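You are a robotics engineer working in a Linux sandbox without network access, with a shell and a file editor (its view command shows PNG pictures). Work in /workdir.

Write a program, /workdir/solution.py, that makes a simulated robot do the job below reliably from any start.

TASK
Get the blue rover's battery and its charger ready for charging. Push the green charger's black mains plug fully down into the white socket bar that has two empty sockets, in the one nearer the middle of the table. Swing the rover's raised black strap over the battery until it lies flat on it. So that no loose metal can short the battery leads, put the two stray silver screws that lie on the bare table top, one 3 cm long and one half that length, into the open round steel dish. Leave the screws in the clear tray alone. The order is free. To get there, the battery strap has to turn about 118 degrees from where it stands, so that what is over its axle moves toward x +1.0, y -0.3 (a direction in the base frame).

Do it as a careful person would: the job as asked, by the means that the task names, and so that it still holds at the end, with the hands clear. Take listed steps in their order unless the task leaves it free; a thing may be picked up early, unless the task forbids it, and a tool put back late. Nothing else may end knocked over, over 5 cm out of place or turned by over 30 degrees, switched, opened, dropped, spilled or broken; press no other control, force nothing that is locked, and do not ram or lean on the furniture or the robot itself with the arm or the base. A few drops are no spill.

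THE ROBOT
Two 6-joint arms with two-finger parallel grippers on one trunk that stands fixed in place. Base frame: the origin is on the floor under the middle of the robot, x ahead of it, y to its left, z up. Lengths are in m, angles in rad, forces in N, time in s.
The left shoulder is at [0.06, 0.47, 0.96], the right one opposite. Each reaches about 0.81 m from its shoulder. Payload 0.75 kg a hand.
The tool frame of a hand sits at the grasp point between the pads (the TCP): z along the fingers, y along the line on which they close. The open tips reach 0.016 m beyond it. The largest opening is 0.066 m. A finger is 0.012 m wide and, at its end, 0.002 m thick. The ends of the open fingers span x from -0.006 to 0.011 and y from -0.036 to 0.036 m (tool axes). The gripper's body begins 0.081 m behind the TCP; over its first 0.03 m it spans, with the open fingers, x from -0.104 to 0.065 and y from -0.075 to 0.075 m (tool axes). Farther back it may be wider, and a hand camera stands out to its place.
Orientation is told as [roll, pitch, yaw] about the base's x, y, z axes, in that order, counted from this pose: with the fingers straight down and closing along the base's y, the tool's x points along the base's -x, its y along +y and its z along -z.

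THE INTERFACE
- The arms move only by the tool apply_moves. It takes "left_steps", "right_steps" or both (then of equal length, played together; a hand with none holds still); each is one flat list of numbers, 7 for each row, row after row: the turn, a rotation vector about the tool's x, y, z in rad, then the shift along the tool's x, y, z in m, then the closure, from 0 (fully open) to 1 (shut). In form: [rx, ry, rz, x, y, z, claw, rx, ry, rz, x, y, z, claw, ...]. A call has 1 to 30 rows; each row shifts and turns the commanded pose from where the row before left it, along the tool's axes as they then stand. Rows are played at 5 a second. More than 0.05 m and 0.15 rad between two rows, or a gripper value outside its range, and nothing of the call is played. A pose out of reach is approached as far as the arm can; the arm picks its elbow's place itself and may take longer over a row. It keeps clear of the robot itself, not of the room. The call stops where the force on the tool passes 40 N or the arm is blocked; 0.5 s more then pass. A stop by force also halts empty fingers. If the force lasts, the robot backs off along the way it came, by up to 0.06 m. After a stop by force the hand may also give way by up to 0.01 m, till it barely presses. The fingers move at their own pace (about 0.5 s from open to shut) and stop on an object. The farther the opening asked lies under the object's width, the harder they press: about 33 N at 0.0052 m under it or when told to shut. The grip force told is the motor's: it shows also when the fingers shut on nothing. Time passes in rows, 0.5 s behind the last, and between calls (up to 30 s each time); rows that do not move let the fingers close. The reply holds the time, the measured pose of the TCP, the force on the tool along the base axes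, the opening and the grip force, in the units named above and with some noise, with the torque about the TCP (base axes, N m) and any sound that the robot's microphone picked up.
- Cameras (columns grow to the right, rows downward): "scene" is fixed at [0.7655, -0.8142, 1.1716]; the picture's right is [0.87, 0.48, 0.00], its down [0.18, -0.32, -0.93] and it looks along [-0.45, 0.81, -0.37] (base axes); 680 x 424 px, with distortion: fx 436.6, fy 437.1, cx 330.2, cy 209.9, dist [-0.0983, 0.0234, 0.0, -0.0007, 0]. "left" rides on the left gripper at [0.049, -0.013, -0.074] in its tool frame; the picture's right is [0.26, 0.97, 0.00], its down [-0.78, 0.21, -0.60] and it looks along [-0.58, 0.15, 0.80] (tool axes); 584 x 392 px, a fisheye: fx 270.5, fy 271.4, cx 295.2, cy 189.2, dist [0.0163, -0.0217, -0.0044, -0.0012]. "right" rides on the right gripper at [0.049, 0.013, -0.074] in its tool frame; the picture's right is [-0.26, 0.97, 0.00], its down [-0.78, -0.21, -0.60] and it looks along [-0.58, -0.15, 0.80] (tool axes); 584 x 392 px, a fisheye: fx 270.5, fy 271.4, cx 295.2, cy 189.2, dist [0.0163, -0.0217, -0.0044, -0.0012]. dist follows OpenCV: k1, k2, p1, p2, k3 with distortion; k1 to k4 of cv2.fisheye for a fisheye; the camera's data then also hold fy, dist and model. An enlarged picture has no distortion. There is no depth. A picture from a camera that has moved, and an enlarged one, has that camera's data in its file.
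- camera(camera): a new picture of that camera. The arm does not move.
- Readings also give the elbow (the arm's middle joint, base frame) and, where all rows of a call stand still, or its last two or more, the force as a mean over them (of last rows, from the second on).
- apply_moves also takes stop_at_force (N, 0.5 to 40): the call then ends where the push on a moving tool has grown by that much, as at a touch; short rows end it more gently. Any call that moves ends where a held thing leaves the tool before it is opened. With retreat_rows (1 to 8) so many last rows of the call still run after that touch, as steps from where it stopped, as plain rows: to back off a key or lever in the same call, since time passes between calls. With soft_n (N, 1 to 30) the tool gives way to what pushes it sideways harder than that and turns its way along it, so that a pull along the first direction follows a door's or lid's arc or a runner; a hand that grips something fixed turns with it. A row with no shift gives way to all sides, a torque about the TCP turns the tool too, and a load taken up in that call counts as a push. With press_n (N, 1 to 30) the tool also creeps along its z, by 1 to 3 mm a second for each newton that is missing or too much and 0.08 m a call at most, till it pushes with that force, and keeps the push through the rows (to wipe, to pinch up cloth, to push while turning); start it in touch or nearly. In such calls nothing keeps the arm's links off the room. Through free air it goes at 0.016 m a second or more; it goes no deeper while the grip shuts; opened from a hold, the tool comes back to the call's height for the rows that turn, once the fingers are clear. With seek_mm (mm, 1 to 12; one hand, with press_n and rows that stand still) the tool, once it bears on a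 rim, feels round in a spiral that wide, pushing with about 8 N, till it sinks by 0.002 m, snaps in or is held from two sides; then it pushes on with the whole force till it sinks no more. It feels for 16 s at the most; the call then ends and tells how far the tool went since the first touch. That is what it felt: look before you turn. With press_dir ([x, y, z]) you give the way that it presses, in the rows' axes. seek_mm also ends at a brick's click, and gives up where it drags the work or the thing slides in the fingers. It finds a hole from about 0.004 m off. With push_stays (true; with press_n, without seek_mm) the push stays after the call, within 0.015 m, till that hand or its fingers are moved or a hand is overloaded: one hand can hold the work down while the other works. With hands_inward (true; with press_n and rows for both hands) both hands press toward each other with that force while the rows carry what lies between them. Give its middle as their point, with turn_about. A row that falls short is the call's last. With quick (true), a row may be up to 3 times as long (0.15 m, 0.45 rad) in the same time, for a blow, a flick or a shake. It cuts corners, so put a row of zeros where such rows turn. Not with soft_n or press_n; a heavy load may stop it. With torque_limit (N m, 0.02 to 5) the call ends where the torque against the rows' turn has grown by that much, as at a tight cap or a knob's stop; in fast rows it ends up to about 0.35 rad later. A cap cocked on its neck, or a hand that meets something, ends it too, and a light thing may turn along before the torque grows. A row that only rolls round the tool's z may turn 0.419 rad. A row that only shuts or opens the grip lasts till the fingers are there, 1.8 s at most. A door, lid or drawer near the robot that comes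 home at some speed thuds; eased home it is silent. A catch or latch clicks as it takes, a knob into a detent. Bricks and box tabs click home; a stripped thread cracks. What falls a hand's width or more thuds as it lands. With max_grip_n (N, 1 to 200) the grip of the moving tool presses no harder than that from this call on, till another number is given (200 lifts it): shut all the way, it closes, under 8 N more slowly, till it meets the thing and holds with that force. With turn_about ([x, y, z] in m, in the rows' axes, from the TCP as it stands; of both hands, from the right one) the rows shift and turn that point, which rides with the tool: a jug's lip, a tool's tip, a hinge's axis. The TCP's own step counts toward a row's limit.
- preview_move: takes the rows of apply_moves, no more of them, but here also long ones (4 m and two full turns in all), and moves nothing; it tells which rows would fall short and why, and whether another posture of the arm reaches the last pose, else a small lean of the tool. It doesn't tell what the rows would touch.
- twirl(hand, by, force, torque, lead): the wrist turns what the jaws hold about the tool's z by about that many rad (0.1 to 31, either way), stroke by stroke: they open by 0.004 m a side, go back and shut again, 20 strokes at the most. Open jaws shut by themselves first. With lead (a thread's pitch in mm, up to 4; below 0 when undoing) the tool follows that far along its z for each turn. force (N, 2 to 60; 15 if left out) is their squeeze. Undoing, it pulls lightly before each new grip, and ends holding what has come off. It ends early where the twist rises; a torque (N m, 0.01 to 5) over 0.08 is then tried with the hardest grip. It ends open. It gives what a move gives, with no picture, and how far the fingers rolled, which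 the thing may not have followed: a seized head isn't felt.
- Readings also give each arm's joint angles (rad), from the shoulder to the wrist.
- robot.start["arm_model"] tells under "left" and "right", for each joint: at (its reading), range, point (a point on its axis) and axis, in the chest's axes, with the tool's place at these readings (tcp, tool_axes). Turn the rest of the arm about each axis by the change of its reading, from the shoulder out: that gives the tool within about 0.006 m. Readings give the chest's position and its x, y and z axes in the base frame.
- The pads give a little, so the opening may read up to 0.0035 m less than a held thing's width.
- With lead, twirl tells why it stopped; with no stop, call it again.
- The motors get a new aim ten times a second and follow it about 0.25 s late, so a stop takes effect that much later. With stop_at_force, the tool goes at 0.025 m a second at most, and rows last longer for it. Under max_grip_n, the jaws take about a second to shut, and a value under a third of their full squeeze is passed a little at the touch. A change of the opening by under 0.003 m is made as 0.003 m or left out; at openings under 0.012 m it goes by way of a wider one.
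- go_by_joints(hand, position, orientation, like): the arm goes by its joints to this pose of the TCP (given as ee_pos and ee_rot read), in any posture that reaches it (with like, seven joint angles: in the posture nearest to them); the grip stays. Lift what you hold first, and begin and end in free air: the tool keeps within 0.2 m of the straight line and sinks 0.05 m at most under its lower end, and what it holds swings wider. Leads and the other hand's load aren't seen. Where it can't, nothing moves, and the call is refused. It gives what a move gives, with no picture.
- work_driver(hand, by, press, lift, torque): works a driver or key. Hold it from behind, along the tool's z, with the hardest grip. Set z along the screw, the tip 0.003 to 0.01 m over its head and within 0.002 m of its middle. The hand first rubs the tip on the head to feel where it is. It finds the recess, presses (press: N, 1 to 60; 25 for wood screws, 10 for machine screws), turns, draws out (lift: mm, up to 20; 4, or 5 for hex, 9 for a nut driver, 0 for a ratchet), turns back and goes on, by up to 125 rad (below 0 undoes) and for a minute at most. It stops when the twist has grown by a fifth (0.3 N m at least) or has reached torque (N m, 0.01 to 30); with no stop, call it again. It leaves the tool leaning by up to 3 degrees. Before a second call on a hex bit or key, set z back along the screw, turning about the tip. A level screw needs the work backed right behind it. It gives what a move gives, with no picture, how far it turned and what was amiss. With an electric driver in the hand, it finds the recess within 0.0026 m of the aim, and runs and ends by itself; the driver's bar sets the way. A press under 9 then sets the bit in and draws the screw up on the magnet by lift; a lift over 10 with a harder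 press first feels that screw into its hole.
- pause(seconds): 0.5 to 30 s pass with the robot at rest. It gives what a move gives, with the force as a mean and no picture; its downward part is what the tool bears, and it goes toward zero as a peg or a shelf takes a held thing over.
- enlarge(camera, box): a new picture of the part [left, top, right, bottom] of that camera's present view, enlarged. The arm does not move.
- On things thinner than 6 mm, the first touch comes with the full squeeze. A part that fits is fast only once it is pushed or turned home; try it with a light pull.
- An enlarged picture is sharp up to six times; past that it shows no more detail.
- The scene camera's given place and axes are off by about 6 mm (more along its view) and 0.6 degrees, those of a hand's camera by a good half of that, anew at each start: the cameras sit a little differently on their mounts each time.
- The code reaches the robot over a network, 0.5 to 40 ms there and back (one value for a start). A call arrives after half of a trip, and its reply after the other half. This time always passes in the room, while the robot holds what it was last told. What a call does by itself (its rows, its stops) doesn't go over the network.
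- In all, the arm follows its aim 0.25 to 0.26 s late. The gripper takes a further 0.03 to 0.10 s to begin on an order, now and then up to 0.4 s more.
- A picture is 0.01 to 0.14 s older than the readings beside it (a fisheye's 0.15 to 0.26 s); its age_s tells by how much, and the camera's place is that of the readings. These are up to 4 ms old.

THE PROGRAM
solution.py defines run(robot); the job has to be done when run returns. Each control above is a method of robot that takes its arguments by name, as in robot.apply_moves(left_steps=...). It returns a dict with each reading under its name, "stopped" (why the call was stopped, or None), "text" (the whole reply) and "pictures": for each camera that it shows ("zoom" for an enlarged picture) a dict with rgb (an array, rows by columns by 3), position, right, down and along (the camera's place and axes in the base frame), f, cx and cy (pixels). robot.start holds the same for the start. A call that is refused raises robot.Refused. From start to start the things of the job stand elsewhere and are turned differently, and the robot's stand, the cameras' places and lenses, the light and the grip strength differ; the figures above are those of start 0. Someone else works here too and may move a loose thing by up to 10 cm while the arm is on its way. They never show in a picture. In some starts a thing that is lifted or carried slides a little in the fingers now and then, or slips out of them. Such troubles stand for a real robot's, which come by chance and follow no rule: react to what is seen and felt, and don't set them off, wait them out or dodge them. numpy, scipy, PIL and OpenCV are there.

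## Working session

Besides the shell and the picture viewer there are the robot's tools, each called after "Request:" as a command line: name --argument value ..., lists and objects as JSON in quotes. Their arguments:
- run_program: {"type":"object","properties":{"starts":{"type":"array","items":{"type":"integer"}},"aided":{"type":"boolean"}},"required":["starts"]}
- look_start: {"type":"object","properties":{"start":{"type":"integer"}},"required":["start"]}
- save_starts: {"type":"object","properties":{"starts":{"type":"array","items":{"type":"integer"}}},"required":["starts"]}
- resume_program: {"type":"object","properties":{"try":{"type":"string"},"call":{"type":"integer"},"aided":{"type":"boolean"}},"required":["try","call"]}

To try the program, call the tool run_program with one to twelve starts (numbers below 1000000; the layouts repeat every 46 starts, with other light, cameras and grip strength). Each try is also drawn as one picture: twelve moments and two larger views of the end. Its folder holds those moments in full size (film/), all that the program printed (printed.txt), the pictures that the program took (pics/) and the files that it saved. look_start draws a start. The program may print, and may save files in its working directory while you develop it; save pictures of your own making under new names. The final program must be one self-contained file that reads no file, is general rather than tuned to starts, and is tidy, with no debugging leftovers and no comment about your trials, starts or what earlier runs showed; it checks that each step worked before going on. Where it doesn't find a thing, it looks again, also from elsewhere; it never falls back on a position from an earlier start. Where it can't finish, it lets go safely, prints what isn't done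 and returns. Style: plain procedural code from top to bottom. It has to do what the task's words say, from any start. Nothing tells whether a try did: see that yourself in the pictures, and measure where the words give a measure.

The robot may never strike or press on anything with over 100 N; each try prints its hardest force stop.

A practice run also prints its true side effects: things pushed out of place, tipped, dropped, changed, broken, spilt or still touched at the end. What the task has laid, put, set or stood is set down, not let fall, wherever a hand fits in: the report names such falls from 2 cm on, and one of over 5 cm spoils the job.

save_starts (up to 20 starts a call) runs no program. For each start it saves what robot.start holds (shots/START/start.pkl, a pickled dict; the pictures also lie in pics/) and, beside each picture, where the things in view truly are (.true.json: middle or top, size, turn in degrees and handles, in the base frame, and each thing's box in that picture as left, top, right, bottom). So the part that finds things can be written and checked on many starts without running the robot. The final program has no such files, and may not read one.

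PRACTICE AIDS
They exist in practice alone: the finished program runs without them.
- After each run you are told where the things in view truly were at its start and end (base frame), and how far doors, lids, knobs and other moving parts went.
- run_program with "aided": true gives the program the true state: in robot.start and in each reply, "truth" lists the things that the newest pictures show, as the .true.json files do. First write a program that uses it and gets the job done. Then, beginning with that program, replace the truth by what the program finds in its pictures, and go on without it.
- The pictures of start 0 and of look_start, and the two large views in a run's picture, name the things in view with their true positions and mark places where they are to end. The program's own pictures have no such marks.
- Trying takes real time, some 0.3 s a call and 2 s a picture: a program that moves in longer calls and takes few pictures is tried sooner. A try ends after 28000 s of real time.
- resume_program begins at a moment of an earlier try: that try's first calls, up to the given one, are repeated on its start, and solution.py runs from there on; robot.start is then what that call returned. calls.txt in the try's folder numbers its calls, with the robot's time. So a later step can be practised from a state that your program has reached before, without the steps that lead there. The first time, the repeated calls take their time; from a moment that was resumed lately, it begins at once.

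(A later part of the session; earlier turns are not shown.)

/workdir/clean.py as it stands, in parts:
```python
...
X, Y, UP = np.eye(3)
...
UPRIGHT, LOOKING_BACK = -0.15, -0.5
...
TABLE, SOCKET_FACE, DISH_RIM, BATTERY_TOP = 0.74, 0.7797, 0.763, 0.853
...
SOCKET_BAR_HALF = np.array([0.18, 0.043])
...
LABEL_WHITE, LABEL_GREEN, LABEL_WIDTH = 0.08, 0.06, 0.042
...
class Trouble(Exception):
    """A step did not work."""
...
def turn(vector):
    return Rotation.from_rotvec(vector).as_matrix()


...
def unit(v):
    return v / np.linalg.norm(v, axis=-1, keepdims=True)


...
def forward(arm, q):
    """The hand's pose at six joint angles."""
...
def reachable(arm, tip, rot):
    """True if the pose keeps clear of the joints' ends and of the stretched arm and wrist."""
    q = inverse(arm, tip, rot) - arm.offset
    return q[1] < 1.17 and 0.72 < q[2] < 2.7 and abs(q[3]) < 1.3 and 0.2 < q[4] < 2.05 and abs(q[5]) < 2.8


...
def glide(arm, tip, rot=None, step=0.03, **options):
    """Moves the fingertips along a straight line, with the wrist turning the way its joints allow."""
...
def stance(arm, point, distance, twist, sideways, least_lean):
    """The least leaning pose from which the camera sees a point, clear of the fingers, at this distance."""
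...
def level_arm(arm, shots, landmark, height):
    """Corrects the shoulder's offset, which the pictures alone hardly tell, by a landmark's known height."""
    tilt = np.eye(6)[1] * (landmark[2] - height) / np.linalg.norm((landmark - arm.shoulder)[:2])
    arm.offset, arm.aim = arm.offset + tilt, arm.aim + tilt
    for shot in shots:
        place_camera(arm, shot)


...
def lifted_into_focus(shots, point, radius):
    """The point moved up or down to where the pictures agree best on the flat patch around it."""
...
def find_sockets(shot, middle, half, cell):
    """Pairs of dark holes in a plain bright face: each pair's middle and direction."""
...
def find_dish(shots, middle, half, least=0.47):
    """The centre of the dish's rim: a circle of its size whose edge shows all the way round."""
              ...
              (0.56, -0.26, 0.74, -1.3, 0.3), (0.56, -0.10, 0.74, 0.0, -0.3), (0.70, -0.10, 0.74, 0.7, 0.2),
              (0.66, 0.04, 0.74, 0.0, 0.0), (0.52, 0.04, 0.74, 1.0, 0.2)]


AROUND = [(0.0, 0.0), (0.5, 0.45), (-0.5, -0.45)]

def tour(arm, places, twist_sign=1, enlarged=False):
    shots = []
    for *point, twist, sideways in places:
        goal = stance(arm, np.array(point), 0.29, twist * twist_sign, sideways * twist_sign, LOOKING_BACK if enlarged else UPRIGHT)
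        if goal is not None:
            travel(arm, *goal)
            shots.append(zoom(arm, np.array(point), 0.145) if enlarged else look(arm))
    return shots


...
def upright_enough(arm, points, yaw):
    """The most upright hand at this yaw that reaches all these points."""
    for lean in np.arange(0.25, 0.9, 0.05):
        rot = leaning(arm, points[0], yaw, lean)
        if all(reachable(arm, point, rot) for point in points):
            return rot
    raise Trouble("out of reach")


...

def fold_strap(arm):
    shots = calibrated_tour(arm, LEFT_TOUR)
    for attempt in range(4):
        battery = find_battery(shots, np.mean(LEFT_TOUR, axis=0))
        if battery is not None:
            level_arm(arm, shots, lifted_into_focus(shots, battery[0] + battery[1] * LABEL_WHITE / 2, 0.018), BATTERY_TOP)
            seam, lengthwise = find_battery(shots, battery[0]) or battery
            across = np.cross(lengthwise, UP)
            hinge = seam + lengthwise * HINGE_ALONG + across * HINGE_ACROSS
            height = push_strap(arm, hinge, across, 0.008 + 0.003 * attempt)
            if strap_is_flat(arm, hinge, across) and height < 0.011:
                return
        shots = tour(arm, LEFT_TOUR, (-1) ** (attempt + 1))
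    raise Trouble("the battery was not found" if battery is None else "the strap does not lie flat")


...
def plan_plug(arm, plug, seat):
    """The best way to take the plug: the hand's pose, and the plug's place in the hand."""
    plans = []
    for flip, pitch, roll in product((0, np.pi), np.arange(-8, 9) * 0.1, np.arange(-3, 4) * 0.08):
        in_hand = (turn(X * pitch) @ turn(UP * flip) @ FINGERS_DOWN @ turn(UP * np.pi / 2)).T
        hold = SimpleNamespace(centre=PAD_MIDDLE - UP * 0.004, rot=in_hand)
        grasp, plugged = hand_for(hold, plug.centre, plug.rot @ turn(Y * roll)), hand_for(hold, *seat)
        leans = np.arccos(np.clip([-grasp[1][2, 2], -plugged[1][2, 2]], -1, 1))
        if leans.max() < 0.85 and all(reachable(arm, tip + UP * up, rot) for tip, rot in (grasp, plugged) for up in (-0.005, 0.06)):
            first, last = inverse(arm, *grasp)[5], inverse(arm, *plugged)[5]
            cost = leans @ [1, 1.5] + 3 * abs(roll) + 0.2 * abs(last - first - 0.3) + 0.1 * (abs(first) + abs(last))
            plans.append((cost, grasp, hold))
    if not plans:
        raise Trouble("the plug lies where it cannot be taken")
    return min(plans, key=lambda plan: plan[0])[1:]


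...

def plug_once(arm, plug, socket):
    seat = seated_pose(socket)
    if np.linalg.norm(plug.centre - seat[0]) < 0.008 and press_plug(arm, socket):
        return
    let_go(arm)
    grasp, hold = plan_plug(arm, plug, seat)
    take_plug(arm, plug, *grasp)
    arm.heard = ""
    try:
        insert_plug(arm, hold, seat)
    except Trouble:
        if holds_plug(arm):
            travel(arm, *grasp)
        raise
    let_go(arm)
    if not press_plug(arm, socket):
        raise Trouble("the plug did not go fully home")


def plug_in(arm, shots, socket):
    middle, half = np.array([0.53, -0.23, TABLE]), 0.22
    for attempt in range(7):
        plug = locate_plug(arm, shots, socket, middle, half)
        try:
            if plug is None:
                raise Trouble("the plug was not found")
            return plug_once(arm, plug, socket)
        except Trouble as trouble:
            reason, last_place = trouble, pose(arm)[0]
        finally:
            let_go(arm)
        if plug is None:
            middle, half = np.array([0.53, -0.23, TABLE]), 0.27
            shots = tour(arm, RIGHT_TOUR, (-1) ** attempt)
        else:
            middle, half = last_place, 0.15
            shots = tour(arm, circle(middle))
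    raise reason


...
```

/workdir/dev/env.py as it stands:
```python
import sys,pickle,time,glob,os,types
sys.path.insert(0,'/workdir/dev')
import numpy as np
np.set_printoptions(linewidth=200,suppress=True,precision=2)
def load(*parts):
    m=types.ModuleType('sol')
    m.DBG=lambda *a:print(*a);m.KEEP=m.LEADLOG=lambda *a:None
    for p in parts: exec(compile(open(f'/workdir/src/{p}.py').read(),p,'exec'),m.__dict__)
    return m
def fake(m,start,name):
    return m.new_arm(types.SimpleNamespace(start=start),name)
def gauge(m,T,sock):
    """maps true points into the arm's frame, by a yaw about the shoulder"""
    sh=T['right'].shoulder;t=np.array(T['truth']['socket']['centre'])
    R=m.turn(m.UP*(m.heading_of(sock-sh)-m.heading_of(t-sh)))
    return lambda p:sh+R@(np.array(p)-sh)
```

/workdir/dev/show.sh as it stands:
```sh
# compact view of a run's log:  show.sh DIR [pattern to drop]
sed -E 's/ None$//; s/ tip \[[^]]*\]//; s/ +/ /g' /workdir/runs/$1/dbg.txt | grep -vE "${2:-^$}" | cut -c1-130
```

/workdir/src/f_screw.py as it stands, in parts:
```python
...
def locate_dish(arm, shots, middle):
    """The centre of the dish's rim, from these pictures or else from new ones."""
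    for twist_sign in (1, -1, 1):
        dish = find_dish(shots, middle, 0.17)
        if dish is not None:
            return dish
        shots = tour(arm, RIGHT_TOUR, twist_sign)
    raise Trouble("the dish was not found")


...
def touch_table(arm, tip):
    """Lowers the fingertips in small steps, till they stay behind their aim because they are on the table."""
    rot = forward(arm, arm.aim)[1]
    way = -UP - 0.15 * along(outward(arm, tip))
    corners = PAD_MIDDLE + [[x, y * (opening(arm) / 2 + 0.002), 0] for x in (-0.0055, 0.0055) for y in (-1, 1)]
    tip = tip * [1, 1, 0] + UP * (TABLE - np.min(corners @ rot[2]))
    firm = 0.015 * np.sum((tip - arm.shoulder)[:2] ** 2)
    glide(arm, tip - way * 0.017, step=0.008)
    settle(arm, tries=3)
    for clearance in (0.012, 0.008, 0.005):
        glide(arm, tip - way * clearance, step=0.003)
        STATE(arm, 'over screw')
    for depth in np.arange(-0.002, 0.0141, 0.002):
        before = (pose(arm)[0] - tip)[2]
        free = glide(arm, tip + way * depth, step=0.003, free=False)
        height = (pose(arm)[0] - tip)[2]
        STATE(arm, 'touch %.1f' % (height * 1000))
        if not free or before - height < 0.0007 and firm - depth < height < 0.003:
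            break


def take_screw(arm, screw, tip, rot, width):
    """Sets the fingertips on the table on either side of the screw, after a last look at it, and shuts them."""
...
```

Request:
run_program --starts '[20,21,22,23,25,26,27,29]' --aided true

```text
start 20: the program ran to its end; ended at 432 s after 279 calls; force stops 0; side effects: none; picture: runs/024_start20/film.png
truly, at the start (base frame, m): battery charger plug middle [0.565, -0.193, 0.761], turned 84.0 degrees; socket middle [0.352, -0.31, 0.768], turned 90.0 degrees; battery strap middle [0.472, 0.259, 0.88], turned to 120.0 degrees (shut -3.0, open 170.0); long screw middle [0.62, -0.167, 0.742], turned 131.0 degrees; steel parts dish middle [0.588, -0.287, 0.752], turned 160.0 degrees; short screw middle [0.475, -0.328, 0.742], turned -137.0 degrees; charge current dial middle [0.408, -0.121, 0.793], turned to 0.0 degrees (shut 0.0, open 180.0); balance wire middle [0.45, 0.121, 0.798]; balance wire middle [0.453, 0.119, 0.799]; balance wire middle [0.456, 0.118, 0.798]; balance wire middle [0.458, 0.118, 0.798]; charger mode switch middle [0.407, -0.08, 0.789], slid to 0.0 (shut 0.0, open 0.01); battery power lead middle [0.484, 0.092, 0.799]; start button middle [0.407, -0.038, 0.788], slid to -0.0 (shut 0.0, open 0.002); motor nut middle [0.441, 0.228, 0.827], turned 75.0 degrees; battery return lead middle [0.495, 0.09, 0.796]
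truly, at the end (base frame, m): battery charger plug middle [0.352, -0.31, 0.782], turned 90.0 degrees; socket middle [0.352, -0.31, 0.768], turned 90.0 degrees; battery strap middle [0.519, 0.246, 0.852], turned to -0.4 degrees (shut -3.0, open 170.0); long screw middle [0.58, -0.298, 0.749], turned -159.0 degrees; steel parts dish middle [0.588, -0.287, 0.752], turned 160.0 degrees; short screw middle [0.583, -0.281, 0.749], turned -163.0 degrees; slotted wall panel middle [0.408, 0.331, 0.849], turned 76.0 degrees; motor nut middle [0.419, 0.234, 0.827], turned 76.0 degrees; rover battery middle [0.518, 0.266, 0.839], turned 76.0 degrees; drive wheel middle [0.395, 0.255, 0.778], turned to 0.0 degrees (shut 0.0, open 360.0); rover chassis middle [0.56, 0.397, 0.805], turned 76.0 degrees; battery charger cord middle [0.408, -0.245, 0.773]; organiser lid middle [0.525, 0.623, 0.818], turned to 91.0 degrees (shut 0.0, open 92.0); controller module middle [0.595, 0.338, 0.849], turned 76.0 degrees; timber stand middle [0.524, 0.281, 0.776], turned 76.0 degrees; kitchen scale middle [0.57, -0.455, 0.749], turned 90.0 degrees
truly, parts that move: battery strap turns from -3 (shut) to 170 (open) degrees: 120 at the start, -0.4 to 120 on the way, -0.4 at the end; charge current dial turns from 0 (shut) to 180 (open) degrees: 0 at the start, 0 to 0 on the way, 0 at the end; charger mode switch slides from 0 (shut) to 10 (open) mm: 0 at the start, 0 to 0 on the way, 0 at the end; start button slides from 0 (shut) to 2 (open) mm: -0 at the start, -0 to -0 on the way, -0 at the end; drive wheel turns from 0 (shut) to 360 (open) degrees: 0 at the start, 0 to 0 on the way, 0 at the end; drive wheel turns from 0 (shut) to 360 (open) degrees: 0 at the start, 0 to 0 on the way,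 0 at the end; drive wheel turns from 0 (shut) to 360 (open) degrees: 0 at the start, 0 to 0 on the way, 0 at the end; organiser lid turns from 0 (shut) to 92 (open) degrees: 91 at the start, 91 to 91 on the way, 91 at the end

start 21: the program ran to its end; ended at 598 s after 390 calls; force stops 1, the hardest at 43 N; side effects: none; picture: runs/024_start21/film.png
truly, at the start (base frame, m): battery charger plug middle [0.478, -0.374, 0.761], turned 88.0 degrees; socket middle [0.352, -0.36, 0.768], turned 90.0 degrees; battery strap middle [0.472, 0.209, 0.88], turned to 120.0 degrees (shut -3.0, open 170.0); long screw middle [0.56, -0.172, 0.742], turned -85.0 degrees; steel parts dish middle [0.574, -0.273, 0.752], turned 24.0 degrees; short screw middle [0.566, -0.376, 0.742], turned -90.0 degrees; balance wire middle [0.45, 0.071, 0.798]; balance wire middle [0.453, 0.069, 0.799]; balance wire middle [0.456, 0.068, 0.798]; balance wire middle [0.458, 0.068, 0.798]; motor nut middle [0.417, 0.186, 0.827], turned 75.0 degrees; battery power lead middle [0.484, 0.042, 0.799]; motor nut middle [0.441, 0.178, 0.827], turned 75.0 degrees; battery return lead middle [0.495, 0.04, 0.796]; start button middle [0.407, -0.088, 0.788], slid to -0.0 (shut 0.0, open 0.002); balance board middle [0.34, 0.005, 0.744], turned 90.0 degrees
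truly, at the end (base frame, m): battery charger plug middle [0.352, -0.36, 0.781], turned 90.0 degrees; socket middle [0.352, -0.36, 0.768], turned 90.0 degrees; battery strap middle [0.519, 0.196, 0.852], turned to -0.4 degrees (shut -3.0, open 170.0); long screw middle [0.518, -0.246, 0.749], turned -154.0 degrees; steel parts dish middle [0.524, -0.231, 0.752], turned 19.0 degrees; short screw middle [0.516, -0.224, 0.749], turned -150.0 degrees; slotted wall panel middle [0.408, 0.281, 0.849], turned 76.0 degrees; organiser lid middle [0.525, 0.573, 0.818], turned to 91.0 degrees (shut 0.0, open 92.0); motor nut middle [0.427, 0.213, 0.827], turned 76.0 degrees; battery charger cord middle [0.418, -0.304, 0.756]; motor nut middle [0.451, 0.207, 0.827], turned 76.0 degrees; motor nut middle [0.418, 0.184, 0.827], turned 76.0 degrees; rover battery middle [0.518, 0.216, 0.839], turned 76.0 degrees; rover chassis middle [0.56, 0.346, 0.805], turned 76.0 degrees; motor nut middle [0.443, 0.176, 0.827], turned 76.0 degrees; controller module middle [0.594, 0.288, 0.849], turned 76.0 degrees
truly, parts that move: battery strap turns from -3 (shut) to 170 (open) degrees: 120 at the start, -0.4 to 120 on the way, -0.4 at the end; start button slides from 0 (shut) to 2 (open) mm: -0 at the start, -0 to -0 on the way, -0 at the end; drive wheel turns from 0 (shut) to 360 (open) degrees: 0 at the start, 0 to 0 on the way, 0 at the end; organiser lid turns from 0 (shut) to 92 (open) degrees: 91 at the start, 91 to 91 on the way, 91 at the end; drive wheel turns from 0 (shut) to 360 (open) degrees: 0 at the start, 0 to 0 on the way, 0 at the end; drive wheel turns from 0 (shut) to 360 (open) degrees: 0 at the start, 0 to 0 on the way, 0 at the end; charge current dial turns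 from 0 (shut) to 180 (open) degrees: 0 at the start, 0 to 0 on the way, 0 at the end; charger mode switch slides from 0 (shut) to 10 (open) mm: 0 at the start, 0 to 0 on the way, 0 at the end
121 TROUBLE the plug slipped from the fingers
166 TROUBLE the plug slipped from the fingers

start 22: the program ran to its end; ended at 431 s after 281 calls; force stops 0; side effects: none; picture: runs/024_start22/film.png
truly, at the start (base frame, m): battery charger plug middle [0.474, -0.207, 0.761], turned -7.0 degrees; socket middle [0.352, -0.31, 0.768], turned 90.0 degrees; battery strap middle [0.472, 0.259, 0.88], turned to 120.0 degrees (shut -3.0, open 170.0); long screw middle [0.532, -0.176, 0.742], turned 0.0 degrees; steel parts dish middle [0.582, -0.261, 0.752], turned -173.0 degrees; short screw middle [0.484, -0.323, 0.742], turned -112.0 degrees; balance wire middle [0.45, 0.121, 0.798]; balance wire middle [0.453, 0.119, 0.799]; balance wire middle [0.456, 0.118, 0.798]; balance wire middle [0.458, 0.118, 0.798]; battery power lead middle [0.484, 0.092, 0.799]; battery return lead middle [0.495, 0.09, 0.796]; balance board middle [0.34, 0.055, 0.744], turned 90.0 degrees; start button middle [0.407, -0.038, 0.788], slid to -0.0 (shut 0.0, open 0.002); balance board lead middle [0.344, 0.011, 0.746]; drive wheel middle [0.393, 0.258, 0.778], turned to 0.0 degrees (shut 0.0, open 360.0)
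truly, at the end (base frame, m): battery charger plug middle [0.352, -0.31, 0.782], turned 90.0 degrees; socket middle [0.352, -0.31, 0.768], turned 90.0 degrees; battery strap middle [0.519, 0.246, 0.852], turned to -0.4 degrees (shut -3.0, open 170.0); long screw middle [0.592, -0.266, 0.749], turned 23.0 degrees; steel parts dish middle [0.582, -0.261, 0.752], turned -173.0 degrees; short screw middle [0.578, -0.254, 0.749], turned -155.0 degrees; slotted wall panel middle [0.408, 0.331, 0.849], turned 76.0 degrees; motor nut middle [0.427, 0.262, 0.827], turned 76.0 degrees; motor nut middle [0.419, 0.234, 0.827], turned 76.0 degrees; motor nut middle [0.443, 0.226, 0.827], turned 76.0 degrees; rover battery middle [0.518, 0.266, 0.839], turned 76.0 degrees; drive wheel middle [0.395, 0.255, 0.778], turned to 0.0 degrees (shut 0.0, open 360.0); organiser lid middle [0.525, 0.623, 0.818], turned to 91.0 degrees (shut 0.0, open 92.0); rover chassis middle [0.56, 0.396, 0.805], turned 76.0 degrees; battery charger cord middle [0.421, -0.256, 0.762]; controller module middle [0.595, 0.338, 0.849], turned 76.0 degrees
truly, parts that move: battery strap turns from -3 (shut) to 170 (open) degrees: 120 at the start, -0.4 to 120 on the way, -0.4 at the end; start button slides from 0 (shut) to 2 (open) mm: -0 at the start, -0 to -0 on the way, -0 at the end; drive wheel turns from 0 (shut) to 360 (open) degrees: 0 at the start, 0 to 0 on the way, 0 at the end; charger mode switch slides from 0 (shut) to 10 (open) mm: 0 at the start, 0 to 0 on the way, 0 at the end; organiser lid turns from 0 (shut) to 92 (open) degrees: 91 at the start, 91 to 91 on the way, 91 at the end; drive wheel turns from 0 (shut) to 360 (open) degrees: 0 at the start, 0 to 0 on the way, 0 at the end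; drive wheel turns from 0 (shut) to 360 (open) degrees: 0 at the start, 0 to 0 on the way, 0 at the end; drive wheel turns from 0 (shut) to 360 (open) degrees: 0 at the start, 0 to 0 on the way, 0 at the end

start 23: the program ran to its end; ended at 439 s after 282 calls; force stops 0; side effects: none; picture: runs/024_start23/film.png
truly, at the start (base frame, m): battery charger plug middle [0.491, -0.216, 0.761], turned -157.0 degrees; socket middle [0.352, -0.31, 0.768], turned 90.0 degrees; battery strap middle [0.472, 0.259, 0.88], turned to 120.0 degrees (shut -3.0, open 170.0); long screw middle [0.565, -0.185, 0.742], turned 128.0 degrees; steel parts dish middle [0.593, -0.271, 0.752], turned -17.0 degrees; charge current dial middle [0.408, -0.121, 0.793], turned to 0.0 degrees (shut 0.0, open 180.0); battery charger cord middle [0.419, -0.17, 0.78]; charger mode switch middle [0.407, -0.08, 0.789], slid to 0.0 (shut 0.0, open 0.01); battery charger middle [0.385, -0.085, 0.762], turned 90.0 degrees; start button middle [0.407, -0.038, 0.788], slid to -0.0 (shut 0.0, open 0.002); balance wire middle [0.45, 0.121, 0.798]; balance wire middle [0.453, 0.119, 0.799]; balance wire middle [0.456, 0.118, 0.798]; balance board lead middle [0.344, 0.011, 0.746]; balance wire middle [0.458, 0.118, 0.798]; yellow battery plug middle [0.5, -0.021, 0.747], turned -90.0 degrees
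truly, at the end (base frame, m): battery charger plug middle [0.352, -0.31, 0.781], turned 90.0 degrees; socket middle [0.352, -0.31, 0.768], turned 90.0 degrees; battery strap middle [0.519, 0.246, 0.852], turned to -0.4 degrees (shut -3.0, open 170.0); long screw middle [0.583, -0.267, 0.749], turned -167.0 degrees; steel parts dish middle [0.593, -0.271, 0.752], turned -17.0 degrees; short screw middle [0.595, -0.279, 0.749], turned 19.0 degrees; slotted wall panel middle [0.407, 0.332, 0.849], turned 76.0 degrees; motor nut middle [0.418, 0.235, 0.827], turned 76.0 degrees; rover battery middle [0.517, 0.267, 0.839], turned 76.0 degrees; rover chassis middle [0.56, 0.397, 0.805], turned 76.0 degrees; battery charger cord middle [0.397, -0.233, 0.787]; drive wheel middle [0.394, 0.256, 0.778], turned to 0.0 degrees (shut 0.0, open 360.0); organiser lid middle [0.525, 0.623, 0.818], turned to 91.0 degrees (shut 0.0, open 92.0); controller module middle [0.594, 0.338, 0.849], turned 76.0 degrees; timber stand middle [0.524, 0.281, 0.776], turned 76.0 degrees; kitchen scale middle [0.57, -0.455, 0.749], turned 90.0 degrees
truly, parts that move: battery strap turns from -3 (shut) to 170 (open) degrees: 120 at the start, -0.4 to 120 on the way, -0.4 at the end; charge current dial turns from 0 (shut) to 180 (open) degrees: 0 at the start, 0 to 0 on the way, 0 at the end; charger mode switch slides from 0 (shut) to 10 (open) mm: 0 at the start, 0 to 0 on the way, 0 at the end; start button slides from 0 (shut) to 2 (open) mm: -0 at the start, -0 to -0 on the way, -0 at the end; drive wheel turns from 0 (shut) to 360 (open) degrees: 0 at the start, 0 to 0 on the way, 0 at the end; drive wheel turns from 0 (shut) to 360 (open) degrees: 0 at the start, 0 to 0 on the way, 0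 at the end; drive wheel turns from 0 (shut) to 360 (open) degrees: 0 at the start, 0 to 0 on the way, 0 at the end; organiser lid turns from 0 (shut) to 92 (open) degrees: 91 at the start, 91 to 91 on the way, 91 at the end

start 25: the program ran to its end; ended at 439 s after 291 calls; force stops 0; side effects: none; picture: runs/024_start25/film.png
truly, at the start (base frame, m): battery charger plug middle [0.592, -0.36, 0.761], turned 96.0 degrees; socket middle [0.402, -0.36, 0.768], turned 90.0 degrees; battery strap middle [0.522, 0.209, 0.88], turned to 120.0 degrees (shut -3.0, open 170.0); long screw middle [0.595, -0.161, 0.742], turned -141.0 degrees; steel parts dish middle [0.637, -0.26, 0.752], turned 36.0 degrees; short screw middle [0.55, -0.366, 0.742], turned -34.0 degrees; balance wire middle [0.5, 0.071, 0.798]; balance wire middle [0.503, 0.069, 0.799]; balance wire middle [0.506, 0.068, 0.798]; balance wire middle [0.508, 0.068, 0.798]; balance board middle [0.39, 0.005, 0.744], turned 90.0 degrees; battery power lead middle [0.534, 0.042, 0.799]; start button middle [0.457, -0.088, 0.788], slid to -0.0 (shut 0.0, open 0.002); balance board lead middle [0.394, -0.039, 0.746]; battery return lead middle [0.545, 0.04, 0.796]; drive wheel middle [0.443, 0.208, 0.778], turned to 0.0 degrees (shut 0.0, open 360.0)
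truly, at the end (base frame, m): battery charger plug middle [0.402, -0.36, 0.781], turned 90.0 degrees; socket middle [0.402, -0.36, 0.768], turned 90.0 degrees; battery strap middle [0.569, 0.196, 0.852], turned to -0.4 degrees (shut -3.0, open 170.0); long screw middle [0.628, -0.274, 0.749], turned -161.0 degrees; steel parts dish middle [0.637, -0.26, 0.752], turned 36.0 degrees; short screw middle [0.635, -0.256, 0.749], turned 18.0 degrees; slotted wall panel middle [0.458, 0.282, 0.849], turned 76.0 degrees; organiser lid middle [0.575, 0.573, 0.818], turned to 91.0 degrees (shut 0.0, open 92.0); battery charger cord middle [0.482, -0.292, 0.762]; terminal block middle [0.502, 0.602, 0.75], turned 33.0 degrees; terminal block middle [0.492, 0.634, 0.75], turned 45.0 degrees; rover battery middle [0.568, 0.216, 0.839], turned 76.0 degrees; rover chassis middle [0.61, 0.347, 0.805], turned 76.0 degrees; charge current dial middle [0.461, -0.171, 0.793], turned to 0.0 degrees (shut 0.0, open 180.0); controller module middle [0.644, 0.288, 0.849], turned 76.0 degrees; kitchen scale middle [0.62, -0.505, 0.749], turned 90.0 degrees
truly, parts that move: battery strap turns from -3 (shut) to 170 (open) degrees: 120 at the start, -0.4 to 120 on the way, -0.4 at the end; start button slides from 0 (shut) to 2 (open) mm: -0 at the start, -0 to -0 on the way, -0 at the end; drive wheel turns from 0 (shut) to 360 (open) degrees: 0 at the start, 0 to 0 on the way, 0 at the end; organiser lid turns from 0 (shut) to 92 (open) degrees: 91 at the start, 91 to 91 on the way, 91 at the end; charge current dial turns from 0 (shut) to 180 (open) degrees: 0 at the start, 0 to 0 on the way, 0 at the end; charger mode switch slides from 0 (shut) to 10 (open) mm: 0 at the start, 0 to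 0 on the way, 0 at the end; kitchen scale tare button slides from 0 (shut) to 2 (open) mm: -0 at the start, -0 to -0 on the way, -0 at the end; main switch slides from 0 (shut) to 10 (open) mm: 0 at the start, 0 to 0 on the way, 0 at the end

start 26: the program ran to its end; ended at 432 s after 279 calls; force stops 0; side effects: none; picture: runs/024_start26/film.png
truly, at the start (base frame, m): battery charger plug middle [0.52, -0.21, 0.761], turned 90.0 degrees; socket middle [0.402, -0.26, 0.768], turned 90.0 degrees; battery strap middle [0.522, 0.309, 0.88], turned to 120.0 degrees (shut -3.0, open 170.0); long screw middle [0.611, -0.112, 0.742], turned -94.0 degrees; steel parts dish middle [0.606, -0.204, 0.752], turned 12.0 degrees; short screw middle [0.476, -0.354, 0.742], turned 74.0 degrees; charge current dial middle [0.458, -0.071, 0.793], turned to 0.0 degrees (shut 0.0, open 180.0); charger mode switch middle [0.457, -0.03, 0.789], slid to 0.0 (shut 0.0, open 0.01); battery charger middle [0.435, -0.035, 0.762], turned 90.0 degrees; battery charger cord middle [0.537, -0.157, 0.76]; start button middle [0.457, 0.012, 0.788], slid to -0.0 (shut 0.0, open 0.002); balance board middle [0.39, 0.105, 0.744], turned 90.0 degrees; balance board lead middle [0.394, 0.061, 0.746]; balance wire middle [0.5, 0.171, 0.798]; balance wire middle [0.503, 0.169, 0.799]; motor nut middle [0.466, 0.286, 0.827], turned 75.0 degrees
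truly, at the end (base frame, m): battery charger plug middle [0.402, -0.26, 0.782], turned 90.0 degrees; socket middle [0.402, -0.26, 0.768], turned 90.0 degrees; battery strap middle [0.569, 0.296, 0.852], turned to -0.4 degrees (shut -3.0, open 170.0); long screw middle [0.599, -0.218, 0.749], turned 176.0 degrees; steel parts dish middle [0.606, -0.204, 0.752], turned 12.0 degrees; short screw middle [0.6, -0.2, 0.749], turned 15.0 degrees; slotted wall panel middle [0.458, 0.382, 0.849], turned 76.0 degrees; drive wheel middle [0.444, 0.306, 0.778], turned to 0.0 degrees (shut 0.0, open 360.0); rover battery middle [0.568, 0.317, 0.839], turned 76.0 degrees; rover chassis middle [0.61, 0.447, 0.805], turned 76.0 degrees; controller module middle [0.644, 0.388, 0.849], turned 76.0 degrees; timber stand middle [0.574, 0.331, 0.776], turned 76.0 degrees; organiser lid middle [0.575, 0.673, 0.818], turned to 91.0 degrees (shut 0.0, open 92.0); battery charger cord middle [0.48, -0.197, 0.776]; balance wire middle [0.501, 0.17, 0.798]; kitchen scale middle [0.62, -0.405, 0.749], turned 90.0 degrees
truly, parts that move: battery strap turns from -3 (shut) to 170 (open) degrees: 120 at the start, -0.4 to 120 on the way, -0.4 at the end; charge current dial turns from 0 (shut) to 180 (open) degrees: 0 at the start, 0 to 0 on the way, 0 at the end; charger mode switch slides from 0 (shut) to 10 (open) mm: 0 at the start, 0 to 0 on the way, 0 at the end; start button slides from 0 (shut) to 2 (open) mm: -0 at the start, -0 to -0 on the way, -0 at the end; drive wheel turns from 0 (shut) to 360 (open) degrees: 0 at the start, 0 to 0 on the way, 0 at the end; organiser lid turns from 0 (shut) to 92 (open) degrees: 91 at the start, 91 to 91 on the way, 91 at the end; drive wheel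 turns from 0 (shut) to 360 (open) degrees: 0 at the start, 0 to 0 on the way, 0 at the end; drive wheel turns from 0 (shut) to 360 (open) degrees: 0 at the start, 0 to 0 on the way, 0 at the end

start 27: the program ran to its end; ended at 435 s after 289 calls; force stops 0; side effects: none; picture: runs/024_start27/film.png
truly, at the start (base frame, m): battery charger plug middle [0.469, -0.26, 0.761], turned 90.0 degrees; socket middle [0.352, -0.31, 0.768], turned 90.0 degrees; battery strap middle [0.472, 0.259, 0.88], turned to 120.0 degrees (shut -3.0, open 170.0); long screw middle [0.57, -0.118, 0.742], turned -173.0 degrees; steel parts dish middle [0.559, -0.225, 0.752], turned 13.0 degrees; short screw middle [0.48, -0.35, 0.742], turned 130.0 degrees; balance wire middle [0.45, 0.121, 0.798]; balance wire middle [0.453, 0.119, 0.799]; balance wire middle [0.456, 0.118, 0.798]; balance wire middle [0.458, 0.118, 0.798]; motor nut middle [0.417, 0.236, 0.827], turned 75.0 degrees; motor nut middle [0.441, 0.228, 0.827], turned 75.0 degrees; battery power lead middle [0.484, 0.092, 0.799]; battery return lead middle [0.495, 0.09, 0.796]; start button middle [0.407, -0.038, 0.788], slid to -0.0 (shut 0.0, open 0.002); charge current dial middle [0.408, -0.121, 0.793], turned to 0.0 degrees (shut 0.0, open 180.0)
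truly, at the end (base frame, m): battery charger plug middle [0.352, -0.31, 0.781], turned 90.0 degrees; socket middle [0.352, -0.31, 0.768], turned 90.0 degrees; battery strap middle [0.519, 0.246, 0.852], turned to -0.4 degrees (shut -3.0, open 170.0); long screw middle [0.546, -0.224, 0.749], turned -153.0 degrees; steel parts dish middle [0.559, -0.225, 0.752], turned 13.0 degrees; short screw middle [0.563, -0.236, 0.749], turned -169.0 degrees; slotted wall panel middle [0.408, 0.332, 0.849], turned 76.0 degrees; motor nut middle [0.427, 0.263, 0.827], turned 76.0 degrees; motor nut middle [0.418, 0.235, 0.827], turned 76.0 degrees; rover battery middle [0.518, 0.267, 0.839], turned 76.0 degrees; battery charger cord middle [0.407, -0.257, 0.771]; organiser lid middle [0.525, 0.623, 0.818], turned to 91.0 degrees (shut 0.0, open 92.0); rover chassis middle [0.56, 0.397, 0.805], turned 76.0 degrees; controller module middle [0.594, 0.338, 0.849], turned 76.0 degrees; timber stand middle [0.524, 0.281, 0.776], turned 76.0 degrees; kitchen scale middle [0.57, -0.455, 0.749], turned 90.0 degrees
truly, parts that move: battery strap turns from -3 (shut) to 170 (open) degrees: 120 at the start, -0.4 to 120 on the way, -0.4 at the end; start button slides from 0 (shut) to 2 (open) mm: -0 at the start, -0 to -0 on the way, -0 at the end; charge current dial turns from 0 (shut) to 180 (open) degrees: 0 at the start, 0 to 0 on the way, 0 at the end; drive wheel turns from 0 (shut) to 360 (open) degrees: 0 at the start, 0 to 0 on the way, 0 at the end; drive wheel turns from 0 (shut) to 360 (open) degrees: 0 at the start, 0 to 0 on the way, 0 at the end; drive wheel turns from 0 (shut) to 360 (open) degrees: 0 at the start, 0 to 0 on the way, 0 at the end; organiser lid turns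 from 0 (shut) to 92 (open) degrees: 91 at the start, 91 to 91 on the way, 91 at the end; drive wheel turns from 0 (shut) to 360 (open) degrees: 0 at the start, 0 to 0 on the way, 0 at the end

start 29: the program ran to its end; ended at 506 s after 324 calls; force stops 0; side effects: none; picture: runs/024_start29/film.png
truly, at the start (base frame, m): battery charger plug middle [0.477, -0.159, 0.761], turned -75.0 degrees; socket middle [0.352, -0.26, 0.768], turned 90.0 degrees; battery strap middle [0.472, 0.309, 0.88], turned to 120.0 degrees (shut -3.0, open 170.0); long screw middle [0.541, -0.094, 0.742], turned -33.0 degrees; steel parts dish middle [0.572, -0.224, 0.752], turned -74.0 degrees; short screw middle [0.466, -0.275, 0.742], turned -129.0 degrees; charge current dial middle [0.408, -0.071, 0.793], turned to 0.0 degrees (shut 0.0, open 180.0); balance wire middle [0.45, 0.171, 0.798]; battery charger cord middle [0.424, -0.174, 0.764]; balance wire middle [0.453, 0.169, 0.799]; balance wire middle [0.456, 0.168, 0.798]; balance wire middle [0.458, 0.168, 0.798]; battery power lead middle [0.484, 0.142, 0.799]; balance board middle [0.34, 0.105, 0.744], turned 90.0 degrees; charger mode switch middle [0.407, -0.03, 0.789], slid to 0.0 (shut 0.0, open 0.01); start button middle [0.407, 0.012, 0.788], slid to -0.0 (shut 0.0, open 0.002)
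truly, at the end (base frame, m): battery charger plug middle [0.352, -0.26, 0.782], turned 90.0 degrees; socket middle [0.352, -0.26, 0.768], turned 90.0 degrees; battery strap middle [0.519, 0.296, 0.852], turned to -0.4 degrees (shut -3.0, open 170.0); long screw middle [0.573, -0.216, 0.749], turned 25.0 degrees; steel parts dish middle [0.572, -0.224, 0.752], turned -74.0 degrees; short screw middle [0.574, -0.234, 0.749], turned -164.0 degrees; slotted wall panel middle [0.408, 0.382, 0.849], turned 76.0 degrees; motor nut middle [0.427, 0.313, 0.827], turned 76.0 degrees; motor nut middle [0.418, 0.285, 0.827], turned 76.0 degrees; rover battery middle [0.518, 0.317, 0.839], turned 76.0 degrees; drive wheel middle [0.394, 0.306, 0.778], turned to 0.0 degrees (shut 0.0, open 360.0); rover chassis middle [0.56, 0.447, 0.805], turned 76.0 degrees; controller module middle [0.594, 0.388, 0.849], turned 76.0 degrees; timber stand middle [0.524, 0.331, 0.776], turned 76.0 degrees; organiser lid middle [0.525, 0.673, 0.818], turned to 91.0 degrees (shut 0.0, open 92.0); kitchen scale middle [0.57, -0.405, 0.749], turned 90.0 degrees
truly, parts that move: battery strap turns from -3 (shut) to 170 (open) degrees: 120 at the start, -0.4 to 120 on the way, -0.4 at the end; charge current dial turns from 0 (shut) to 180 (open) degrees: 0 at the start, 0 to 0 on the way, 0 at the end; charger mode switch slides from 0 (shut) to 10 (open) mm: 0 at the start, 0 to 0 on the way, 0 at the end; start button slides from 0 (shut) to 2 (open) mm: -0 at the start, -0 to -0 on the way, -0 at the end; drive wheel turns from 0 (shut) to 360 (open) degrees: 0 at the start, 0 to 0 on the way, 0 at the end; organiser lid turns from 0 (shut) to 92 (open) degrees: 91 at the start, 91 to 91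 on the way, 91 at the end; drive wheel turns from 0 (shut) to 360 (open) degrees: 0 at the start, 0 to 0 on the way, 0 at the end; drive wheel turns from 0 (shut) to 360 (open) degrees: 0 at the start, 0 to 0 on the way, 0 at the end
```

```bash
cd /workdir && sh dev/show.sh 024_start21 | grep -E "stop|TROUB|dish|filled|grasp| plug " | cut -c1-110; echo; sh dev/show.sh 024_start29 | grep -E "stop|TROUB| plug |screw (l|s)| in [0-9]" | cut -c1-110; python3 - <<'E'
import pickle,numpy as np
start,log,truth,kept,lead=pickle.load(open(f'runs/024_start21/calls.pkl','rb'))
for i,(n,a,r) in enumerate(log):
    if r.get('stopped'): print(i+1,np.round(r['right_ee_pos'],3),r['right_wrist_force'],r['stopped'][:90])
E
```

```text
107 plug [ 0.4799 -0.3783 0.7716] [87.6 0.1 -0.4] 1.0
107 plug grasp [ 0.22 0.55 1.75 -0.01 0.83 0.26] [ 0.35 0.23 2.23 -0. 0.68 0.35]
121 stop stopped in row 7 (right hand): the held thing left the tool; the commanded pose is now the measured o
121 TROUBLE the plug slipped from the fingers
151 plug [ 0.4755 -0.3808 0.7713] [87.4 -0.1 -1.1] 0.9833
151 plug grasp [ 0.21 0.53 1.79 -0. 0.8 0.26] [0.35 0.23 2.23 0. 0.68 0.35]
166 stop stopped in row 8 (right hand): the held thing left the tool; the commanded pose is now the measured o
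166 TROUBLE the plug slipped from the fingers
196 plug [ 0.4749 -0.3809 0.7716] [86.7 -0.6 -1.1] 0.9833
196 plug grasp [0.21 0.53 1.79 0.01 0.8 0.26] [0.35 0.23 2.23 0. 0.68 0.35]
238 stop stopped in row 1 (right hand): the force on the tool passed its limit at 43 N (the readings are from 
238 push -1.1 snap err [0. 0. 0.] F [1.8, 1.2, 4.7] w 0.0122 stopped in row 1 (right hand): the force on the t
275 dish [ 0.577 -0.278 0.763] 0.8105
284 grasp skew 0 pitch 0 roll 0 over -0.0434 [ 0.18 0.84 1.3 0. 1.01 -1.29]
310 dish [ 0.582 -0.273 0.763] 0.0521
310 dish [ 0.525 -0.236 0.763] 0.5661
313 dish [ 0.524 -0.237 0.763] 0.5977
314 in dish err [-2.4 0.1 -0.9] F [-4.2, -2.2, 4.7] w 0.0047
324 dish [ 0.591 -0.292 0.763] 0.0558
333 dish [ 0.526 -0.237 0.763] 0.8083
339 filled 115.125
348 grasp skew 0 pitch -5 roll 0 over -0.0062 [ 0.51 1.09 0.79 0.1 1.22 -1.2 ]
377 dish [ 0.525 -0.236 0.763] 0.6513
378 in dish err [ 0.2 -1.9 -1.1] F [2.8, 1.1, 5.3] w 0.0047
388 dish [ 0.526 -0.236 0.763] 0.8293
388 filled 255.3125

106 plug [ 0.593 -0.011 0.7757] [-156.4 23.7 -4.1] 0.3333
106 plug [0.6004 0.0008 0.7601] [178.9 12.8 -30. ] 0.4333
115 plug [ 0.4823 -0.1658 0.7728] [-76.1 1.2 -0.2] 0.9833
115 plug grasp [0.61 0.8 1.26 0.02 1.08 0.36] [ 0.61 0.33 2.06 0. 0.75 -2.51]
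145 in 10.4 err [-0.9 -0.2 1.4] F [0.0, 1.9, 10.3] w 0.0352
210 screw long screw [ 0.5488 -0.1007 0.742 ] 144 0.5022 0.4935
218 screw long screw [ 0.5483 -0.1032 0.742 ] 144 0.7197 0.7197
260 screw short screw [ 0.7524 -0.3516 0.742 ] 294 0.2091 0.2143
269 screw long screw [ 0.5836 -0.0109 0.742 ] 0 -0.0 -0.6802
278 screw short screw [ 0.3454 -0.4102 0.742 ] 180 0.1235 0.0861
287 screw short screw [ 0.468 -0.2815 0.742 ] 48 0.6436 0.6189
291 screw short screw [ 0.4695 -0.282 0.742 ] 54 0.6501 0.6501
121 [ 0.48  -0.374  0.827] [-5.3, -1.9, -0.1] stopped in row 7 (right hand): the held thing left the tool; the commanded pose is now the
166 [ 0.478 -0.378  0.832] [-6.2, -2.1, -0.8] stopped in row 8 (right hand): the held thing left the tool; the commanded pose is now the
238 [ 0.356 -0.361  0.819] [1.8, 1.2, 4.7] stopped in row 1 (right hand): the force on the tool passed its limit at 43 N (the reading
```

```bash
cd /workdir && python3 - <<'E'
s=open('src/f_screw.py').read()
s=s.replace('''        if not free or before - height < 0.0007 and firm - depth < height < 0.003:
            break
''','''        if not free or before - height < 0.0007 and firm - depth < height < 0.003:
            break
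    if height > 0.0055:
        raise Trouble("the fingertips did not get down to the table")
''')
s=s.replace("dish = find_dish(shots, middle, 0.17)","dish = find_dish(shots, middle, 0.21)")
open('src/f_screw.py','w').write(s)
E
python3 dev/strip.py && cp clean.py solution.py && python3 -m py_compile solution.py && cp solution.py dev/clean_v1.py && grep -n "#" solution.py | grep -v -- "-----" ; awk 'length>125{print FILENAME": "FNR": "length}' solution.py; cd dev && python3 - <<'E'
from env import *
m=load('a_core','b_calib','c_find','d_strap')
for d in ['024_start%d'%k for k in (20,21,22,23,25,26,27,29)]+['023_start13','022_start4']:
    start,log,truth,kept,lead=pickle.load(open(f'/workdir/runs/{d}/calls.pkl','rb'))
    shots=[k for k in kept if k[0]=='tiles'][0][2]
    m.find_dish(shots,np.array([0.58,-0.24,m.DISH_RIM]),0.21)
E
```

```text
unused: set() lines 1358 longest 135
15:# The robot.
27:# The things: heights over the floor and sizes.
794:# Places to look at: x, y, height, the hand's twist and its sideways lean.
solution.py: 786: 129
solution.py: 810: 131
solution.py: 836: 128
solution.py: 885: 126
solution.py: 895: 135
solution.py: 981: 132
solution.py: 1048: 128
solution.py: 1176: 126
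dish [ 0.58 -0.28  0.76] 0.799706895863435
dish [ 0.58 -0.28  0.76] 0.8105211266421422
dish [ 0.58 -0.25  0.76] 0.8174482538187328
dish [ 0.6  -0.28  0.76] 0.8277414893851698
dish [ 0.63 -0.25  0.76] 0.8119804302340555
dish [ 0.59 -0.19  0.76] 0.8066076969583726
dish [ 0.56 -0.23  0.76] 0.80514545950181
dish [ 0.58 -0.23  0.76] 0.82182294080579
dish [ 0.58 -0.24  0.76] 0.8226888060442941
dish [ 0.57 -0.32  0.76] 0.816326396249893
```

```bash
cd /workdir && awk 'length>120{print FNR": "$0}' solution.py
```

```text
358:     inside = np.all((pixels > 1) & (pixels < np.array(shot.rgb.shape[1::-1]) - 2), axis=-1) & (unit(local)[..., 2] > 0.55)
459:         return np.sum(across[:, 0] * sights[:, 1], axis=1) / np.sqrt(np.sum(across ** 2, axis=(1, 2))) * shots[0].focal[0]
491:     return np.take_along_axis(ordered, (count // 2)[None, ..., None], axis=0)[0] * (count > 0)[..., None].astype(np.uint8)
786:     sleeve = np.array([[x, -y, z] for x, z in ((-0.003, 0), (0.003, 0), (0, -0.003), (0, 0.003)) for y in (0.024, 0.028, 0.032)])
810:         goal = stance(arm, np.array(point), 0.29, twist * twist_sign, sideways * twist_sign, LOOKING_BACK if enlarged else UPRIGHT)
836:         goal = stance(arm, point, distance, twist, sideways, lean) or stance(arm, point, distance + 0.06, twist, sideways, lean)
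885:     if glide(arm, behind + centred, step=0.015) and all(glide(arm, point + centred, step=0.008, free=False) for point in arc):
895:     band = hinge + np.linspace(0.012, 0.04, 15)[:, None, None] * across + np.linspace(-0.004, 0.004, 5)[:, None] * np.cross(UP, across)
906:             level_arm(arm, shots, lifted_into_focus(shots, battery[0] + battery[1] * LABEL_WHITE / 2, 0.018), BATTERY_TOP)
934:         seen = np.array([centre for shot in shots for centre, _ in find_sockets(shot, np.array([0.45, -0.3]), 0.28, 0.0008)])
981:         if leans.max() < 0.85 and all(reachable(arm, tip + UP * up, rot) for tip, rot in (grasp, plugged) for up in (-0.005, 0.06)):
1048:     for attempt, (across, lengthwise) in enumerate([(0, 0), (0, 0), (0, 1.5), (0, -1.5), (1.3, 0), (-1.3, 0), (0, 3), (0, -3)]):
1154:     sides = [socket.centre + socket.row * SOCKET_BAR_HALF[0] * steps + np.cross(UP, socket.row) * SOCKET_BAR_HALF[1] * side
1176:     skews = [(skew, 0.4 * abs(skew - bias) + 0.5 * skew ** 2) for skew in np.arange(-10, 11) * 0.1 if abs(skew) < 35 * length]
1179:     for (skew, doubt), pitch, roll, flip in product(skews, np.arange(-15, 9) * 0.05, np.arange(-3, 4) * 0.08, (0, np.pi)):
1225:     glide(arm, forward(arm, arm.aim)[0] - UP * width / 2 * abs(rot[2, 1]), step=0.001, free=False, rest=4, max_grip_n=14)
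1275:     """One go at a screw. If the dish cannot take it, it is laid back. Tells where it last was, and if it was carried."""
```

```bash
cd /workdir && python3 - <<'E'
def rep(f,pairs):
    s=open(f'src/{f}.py').read()
    for a,b in pairs:
        assert s.count(a)==1,(f,a)
        s=s.replace(a,b)
    open(f'src/{f}.py','w').write(s)
rep('a_core',[("""    inside = np.all((pixels > 1) & (pixels < np.array(shot.rgb.shape[1::-1]) - 2), axis=-1) & (unit(local)[..., 2] > 0.55)
""","""    size = np.array(shot.rgb.shape[1::-1])
    inside = np.all((pixels > 1) & (pixels < size - 2), axis=-1) & (unit(local)[..., 2] > 0.55)
""")])
rep('b_calib',[("""        return np.sum(across[:, 0] * sights[:, 1], axis=1) / np.sqrt(np.sum(across ** 2, axis=(1, 2))) * shots[0].focal[0]
""","""        angles = np.sum(across[:, 0] * sights[:, 1], axis=1) / np.sqrt(np.sum(across ** 2, axis=(1, 2)))
        return angles * shots[0].focal[0]
""")])
rep('c_find',[("""    return np.take_along_axis(ordered, (count // 2)[None, ..., None], axis=0)[0] * (count > 0)[..., None].astype(np.uint8)
""","""    median = np.take_along_axis(ordered, (count // 2)[None, ..., None], axis=0)[0]
    return median * (count > 0)[..., None].astype(np.uint8)
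"""),("""(0, -0.003), (0, 0.003)) for y in (0.024""","""(0, -0.003), (0, 0.003))
                       for y in (0.024""")])
rep('d_strap',[("""    shots = []
    for *point, twist, sideways in places:
        goal = stance(arm, np.array(point), 0.29, twist * twist_sign, sideways * twist_sign, LOOKING_BACK if enlarged else UPRIGHT)
""","""    \"\"\"Pictures of these places in turn.\"\"\"
    shots, lean = [], LOOKING_BACK if enlarged else UPRIGHT
    for *point, twist, sideways in places:
        goal = stance(arm, np.array(point), 0.29, twist * twist_sign, sideways * twist_sign, lean)
"""),("""        goal = stance(arm, point, distance, twist, sideways, lean) or stance(arm, point, distance + 0.06, twist, sideways, lean)
""","""        goal = (stance(arm, point, distance, twist, sideways, lean)
                or stance(arm, point, distance + 0.06, twist, sideways, lean))
"""),("""    if glide(arm, behind + centred, step=0.015) and all(glide(arm, point + centred, step=0.008, free=False) for point in arc):
""","""    lowered = glide(arm, behind + centred, step=0.015)
    if lowered and all(glide(arm, point + centred, step=0.008, free=False) for point in arc):
"""),("""    band = hinge + np.linspace(0.012, 0.04, 15)[:, None, None] * across + np.linspace(-0.004, 0.004, 5)[:, None] * np.cross(UP, across)
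""","""    band = (hinge + np.linspace(0.012, 0.04, 15)[:, None, None] * across
            + np.linspace(-0.004, 0.004, 5)[:, None] * np.cross(UP, across))
"""),("""            level_arm(arm, shots, lifted_into_focus(shots, battery[0] + battery[1] * LABEL_WHITE / 2, 0.018), BATTERY_TOP)
""","""            label = lifted_into_focus(shots, battery[0] + battery[1] * LABEL_WHITE / 2, 0.018)
            level_arm(arm, shots, label, BATTERY_TOP)
"""),("""(0.52, 0.04, 0.74, 1.0, 0.2)]


AROUND""","""(0.52, 0.04, 0.74, 1.0, 0.2)]
# Twists and sideways leans from which to look at one place.
AROUND"""),("""def fold_strap(arm):
""","""def fold_strap(arm):
    \"\"\"Finds the strap's hinge from the battery's label and pushes the strap over, till it is seen to lie flat.\"\"\"
"""),("""raise Trouble("out of reach")""","""raise Trouble("the strap is out of reach")""")])
rep('e_plug',[("""        seen = np.array([centre for shot in shots for centre, _ in find_sockets(shot, np.array([0.45, -0.3]), 0.28, 0.0008)])
""","""        seen = np.array([centre for shot in shots
                         for centre, _ in find_sockets(shot, np.array([0.45, -0.3]), 0.28, 0.0008)])
"""),("""        if leans.max() < 0.85 and all(reachable(arm, tip + UP * up, rot) for tip, rot in (grasp, plugged) for up in (-0.005, 0.06)):
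""","""        if leans.max() < 0.85 and all(reachable(arm, tip + UP * up, rot)
                                      for tip, rot in (grasp, plugged) for up in (-0.005, 0.06)):
"""),("""    for attempt, (across, lengthwise) in enumerate([(0, 0), (0, 0), (0, 1.5), (0, -1.5), (1.3, 0), (-1.3, 0), (0, 3), (0, -3)]):
""","""    shifts_mm = [(0, 0), (0, 0), (0, 1.5), (0, -1.5), (1.3, 0), (-1.3, 0), (0, 3), (0, -3)]
    for attempt, (across, lengthwise) in enumerate(shifts_mm):
"""),("""def plug_once(arm, plug, socket):
""","""def plug_once(arm, plug, socket):
    \"\"\"One go at the plug. If it does not go in, it is laid back.\"\"\"
"""),("""def plug_in(arm, shots, socket):
""","""def plug_in(arm, shots, socket):
    \"\"\"Plugs the charger in, looking for the plug afresh after each go that failed.\"\"\"
""")])
rep('f_screw',[("""    sides = [socket.centre + socket.row * SOCKET_BAR_HALF[0] * steps + np.cross(UP, socket.row) * SOCKET_BAR_HALF[1] * side
             for side in (-1, 1)]
""","""    middle_line = socket.centre + socket.row * SOCKET_BAR_HALF[0] * steps
    sides = [middle_line + np.cross(UP, socket.row) * SOCKET_BAR_HALF[1] * side for side in (-1, 1)]
"""),("""0.5 * skew ** 2) for skew in np.arange(-10, 11) * 0.1 if abs(skew) < 35 * length]
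""","""0.5 * skew ** 2)
             for skew in np.arange(-10, 11) * 0.1 if abs(skew) < 35 * length]
"""),("""    plans = []
    for (skew, doubt), pitch, roll, flip in product(skews, np.arange(-15, 9) * 0.05, np.arange(-3, 4) * 0.08, (0, np.pi)):
""","""    pitches, rolls, plans = np.arange(-15, 9) * 0.05, np.arange(-3, 4) * 0.08, []
    for (skew, doubt), pitch, roll, flip in product(skews, pitches, rolls, (0, np.pi)):
"""),("""    glide(arm, forward(arm, arm.aim)[0] - UP * width / 2 * abs(rot[2, 1]), step=0.001, free=False, rest=4, max_grip_n=14)
""","""    sinking = width / 2 * abs(rot[2, 1])
    glide(arm, forward(arm, arm.aim)[0] - UP * sinking, step=0.001, free=False, rest=4, max_grip_n=14)
"""),("""One go at a screw. If the dish cannot take it, it is laid back. Tells where it last was, and if it was carried.""","""One go at a screw, which is laid back if the dish is gone. Tells where it last was, and if it was carried.""")])
E
python3 dev/strip.py && cp clean.py solution.py && python3 -m py_compile solution.py && cp solution.py dev/clean_v1.py && md5sum solution.py && tail -36 solution.py
```

```text
unused: set() lines 1374 longest 119
670f6a8c02667b859c8e8b0d082e3d6b  solution.py
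        shots = tour(arm, circle(last_place), enlarged=True)
        nearby = screw_candidates(shots)[:4] + [screw.centre]
        candidates = sorted(nearby, key=lambda place: np.linalg.norm(place - last_place)) + candidates
    if wanted:
        raise Trouble(" and ".join(f"the {name}" for name in sorted(wanted)) + " did not show in the dish")


# ---------------------------------------------------------------- the job

def survey(arm):
    """Calibrates the arm over its half of the bench. Returns the pictures and the socket."""
    shots = calibrated_tour(arm, RIGHT_TOUR)
    socket = locate_socket(arm, shots)
    return shots, socket


def do(arm, name, step, *arguments):
    """Carries out one step of the job and returns its result, or else prints that it is not done."""
    try:
        return step(arm, *arguments)
    except Exception as trouble:
        print(f"Not done: {name} ({trouble}).")
        return None


def run(robot):
    left, right = new_arm(robot, "left"), new_arm(robot, "right")
    do(right, "taking the right hand aside", park)
    do(left, "folding the battery strap down", fold_strap)
    do(left, "taking the left hand aside", park)
    surveyed = do(right, "plugging the charger in and putting the screws into the dish", survey)
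    if surveyed is not None:
        shots, socket = surveyed
        do(right, "plugging the charger in", plug_in, shots, socket)
        do(right, "putting the screws into the dish", clear_screws, socket)
    do(right, "taking the right hand aside", park)
```

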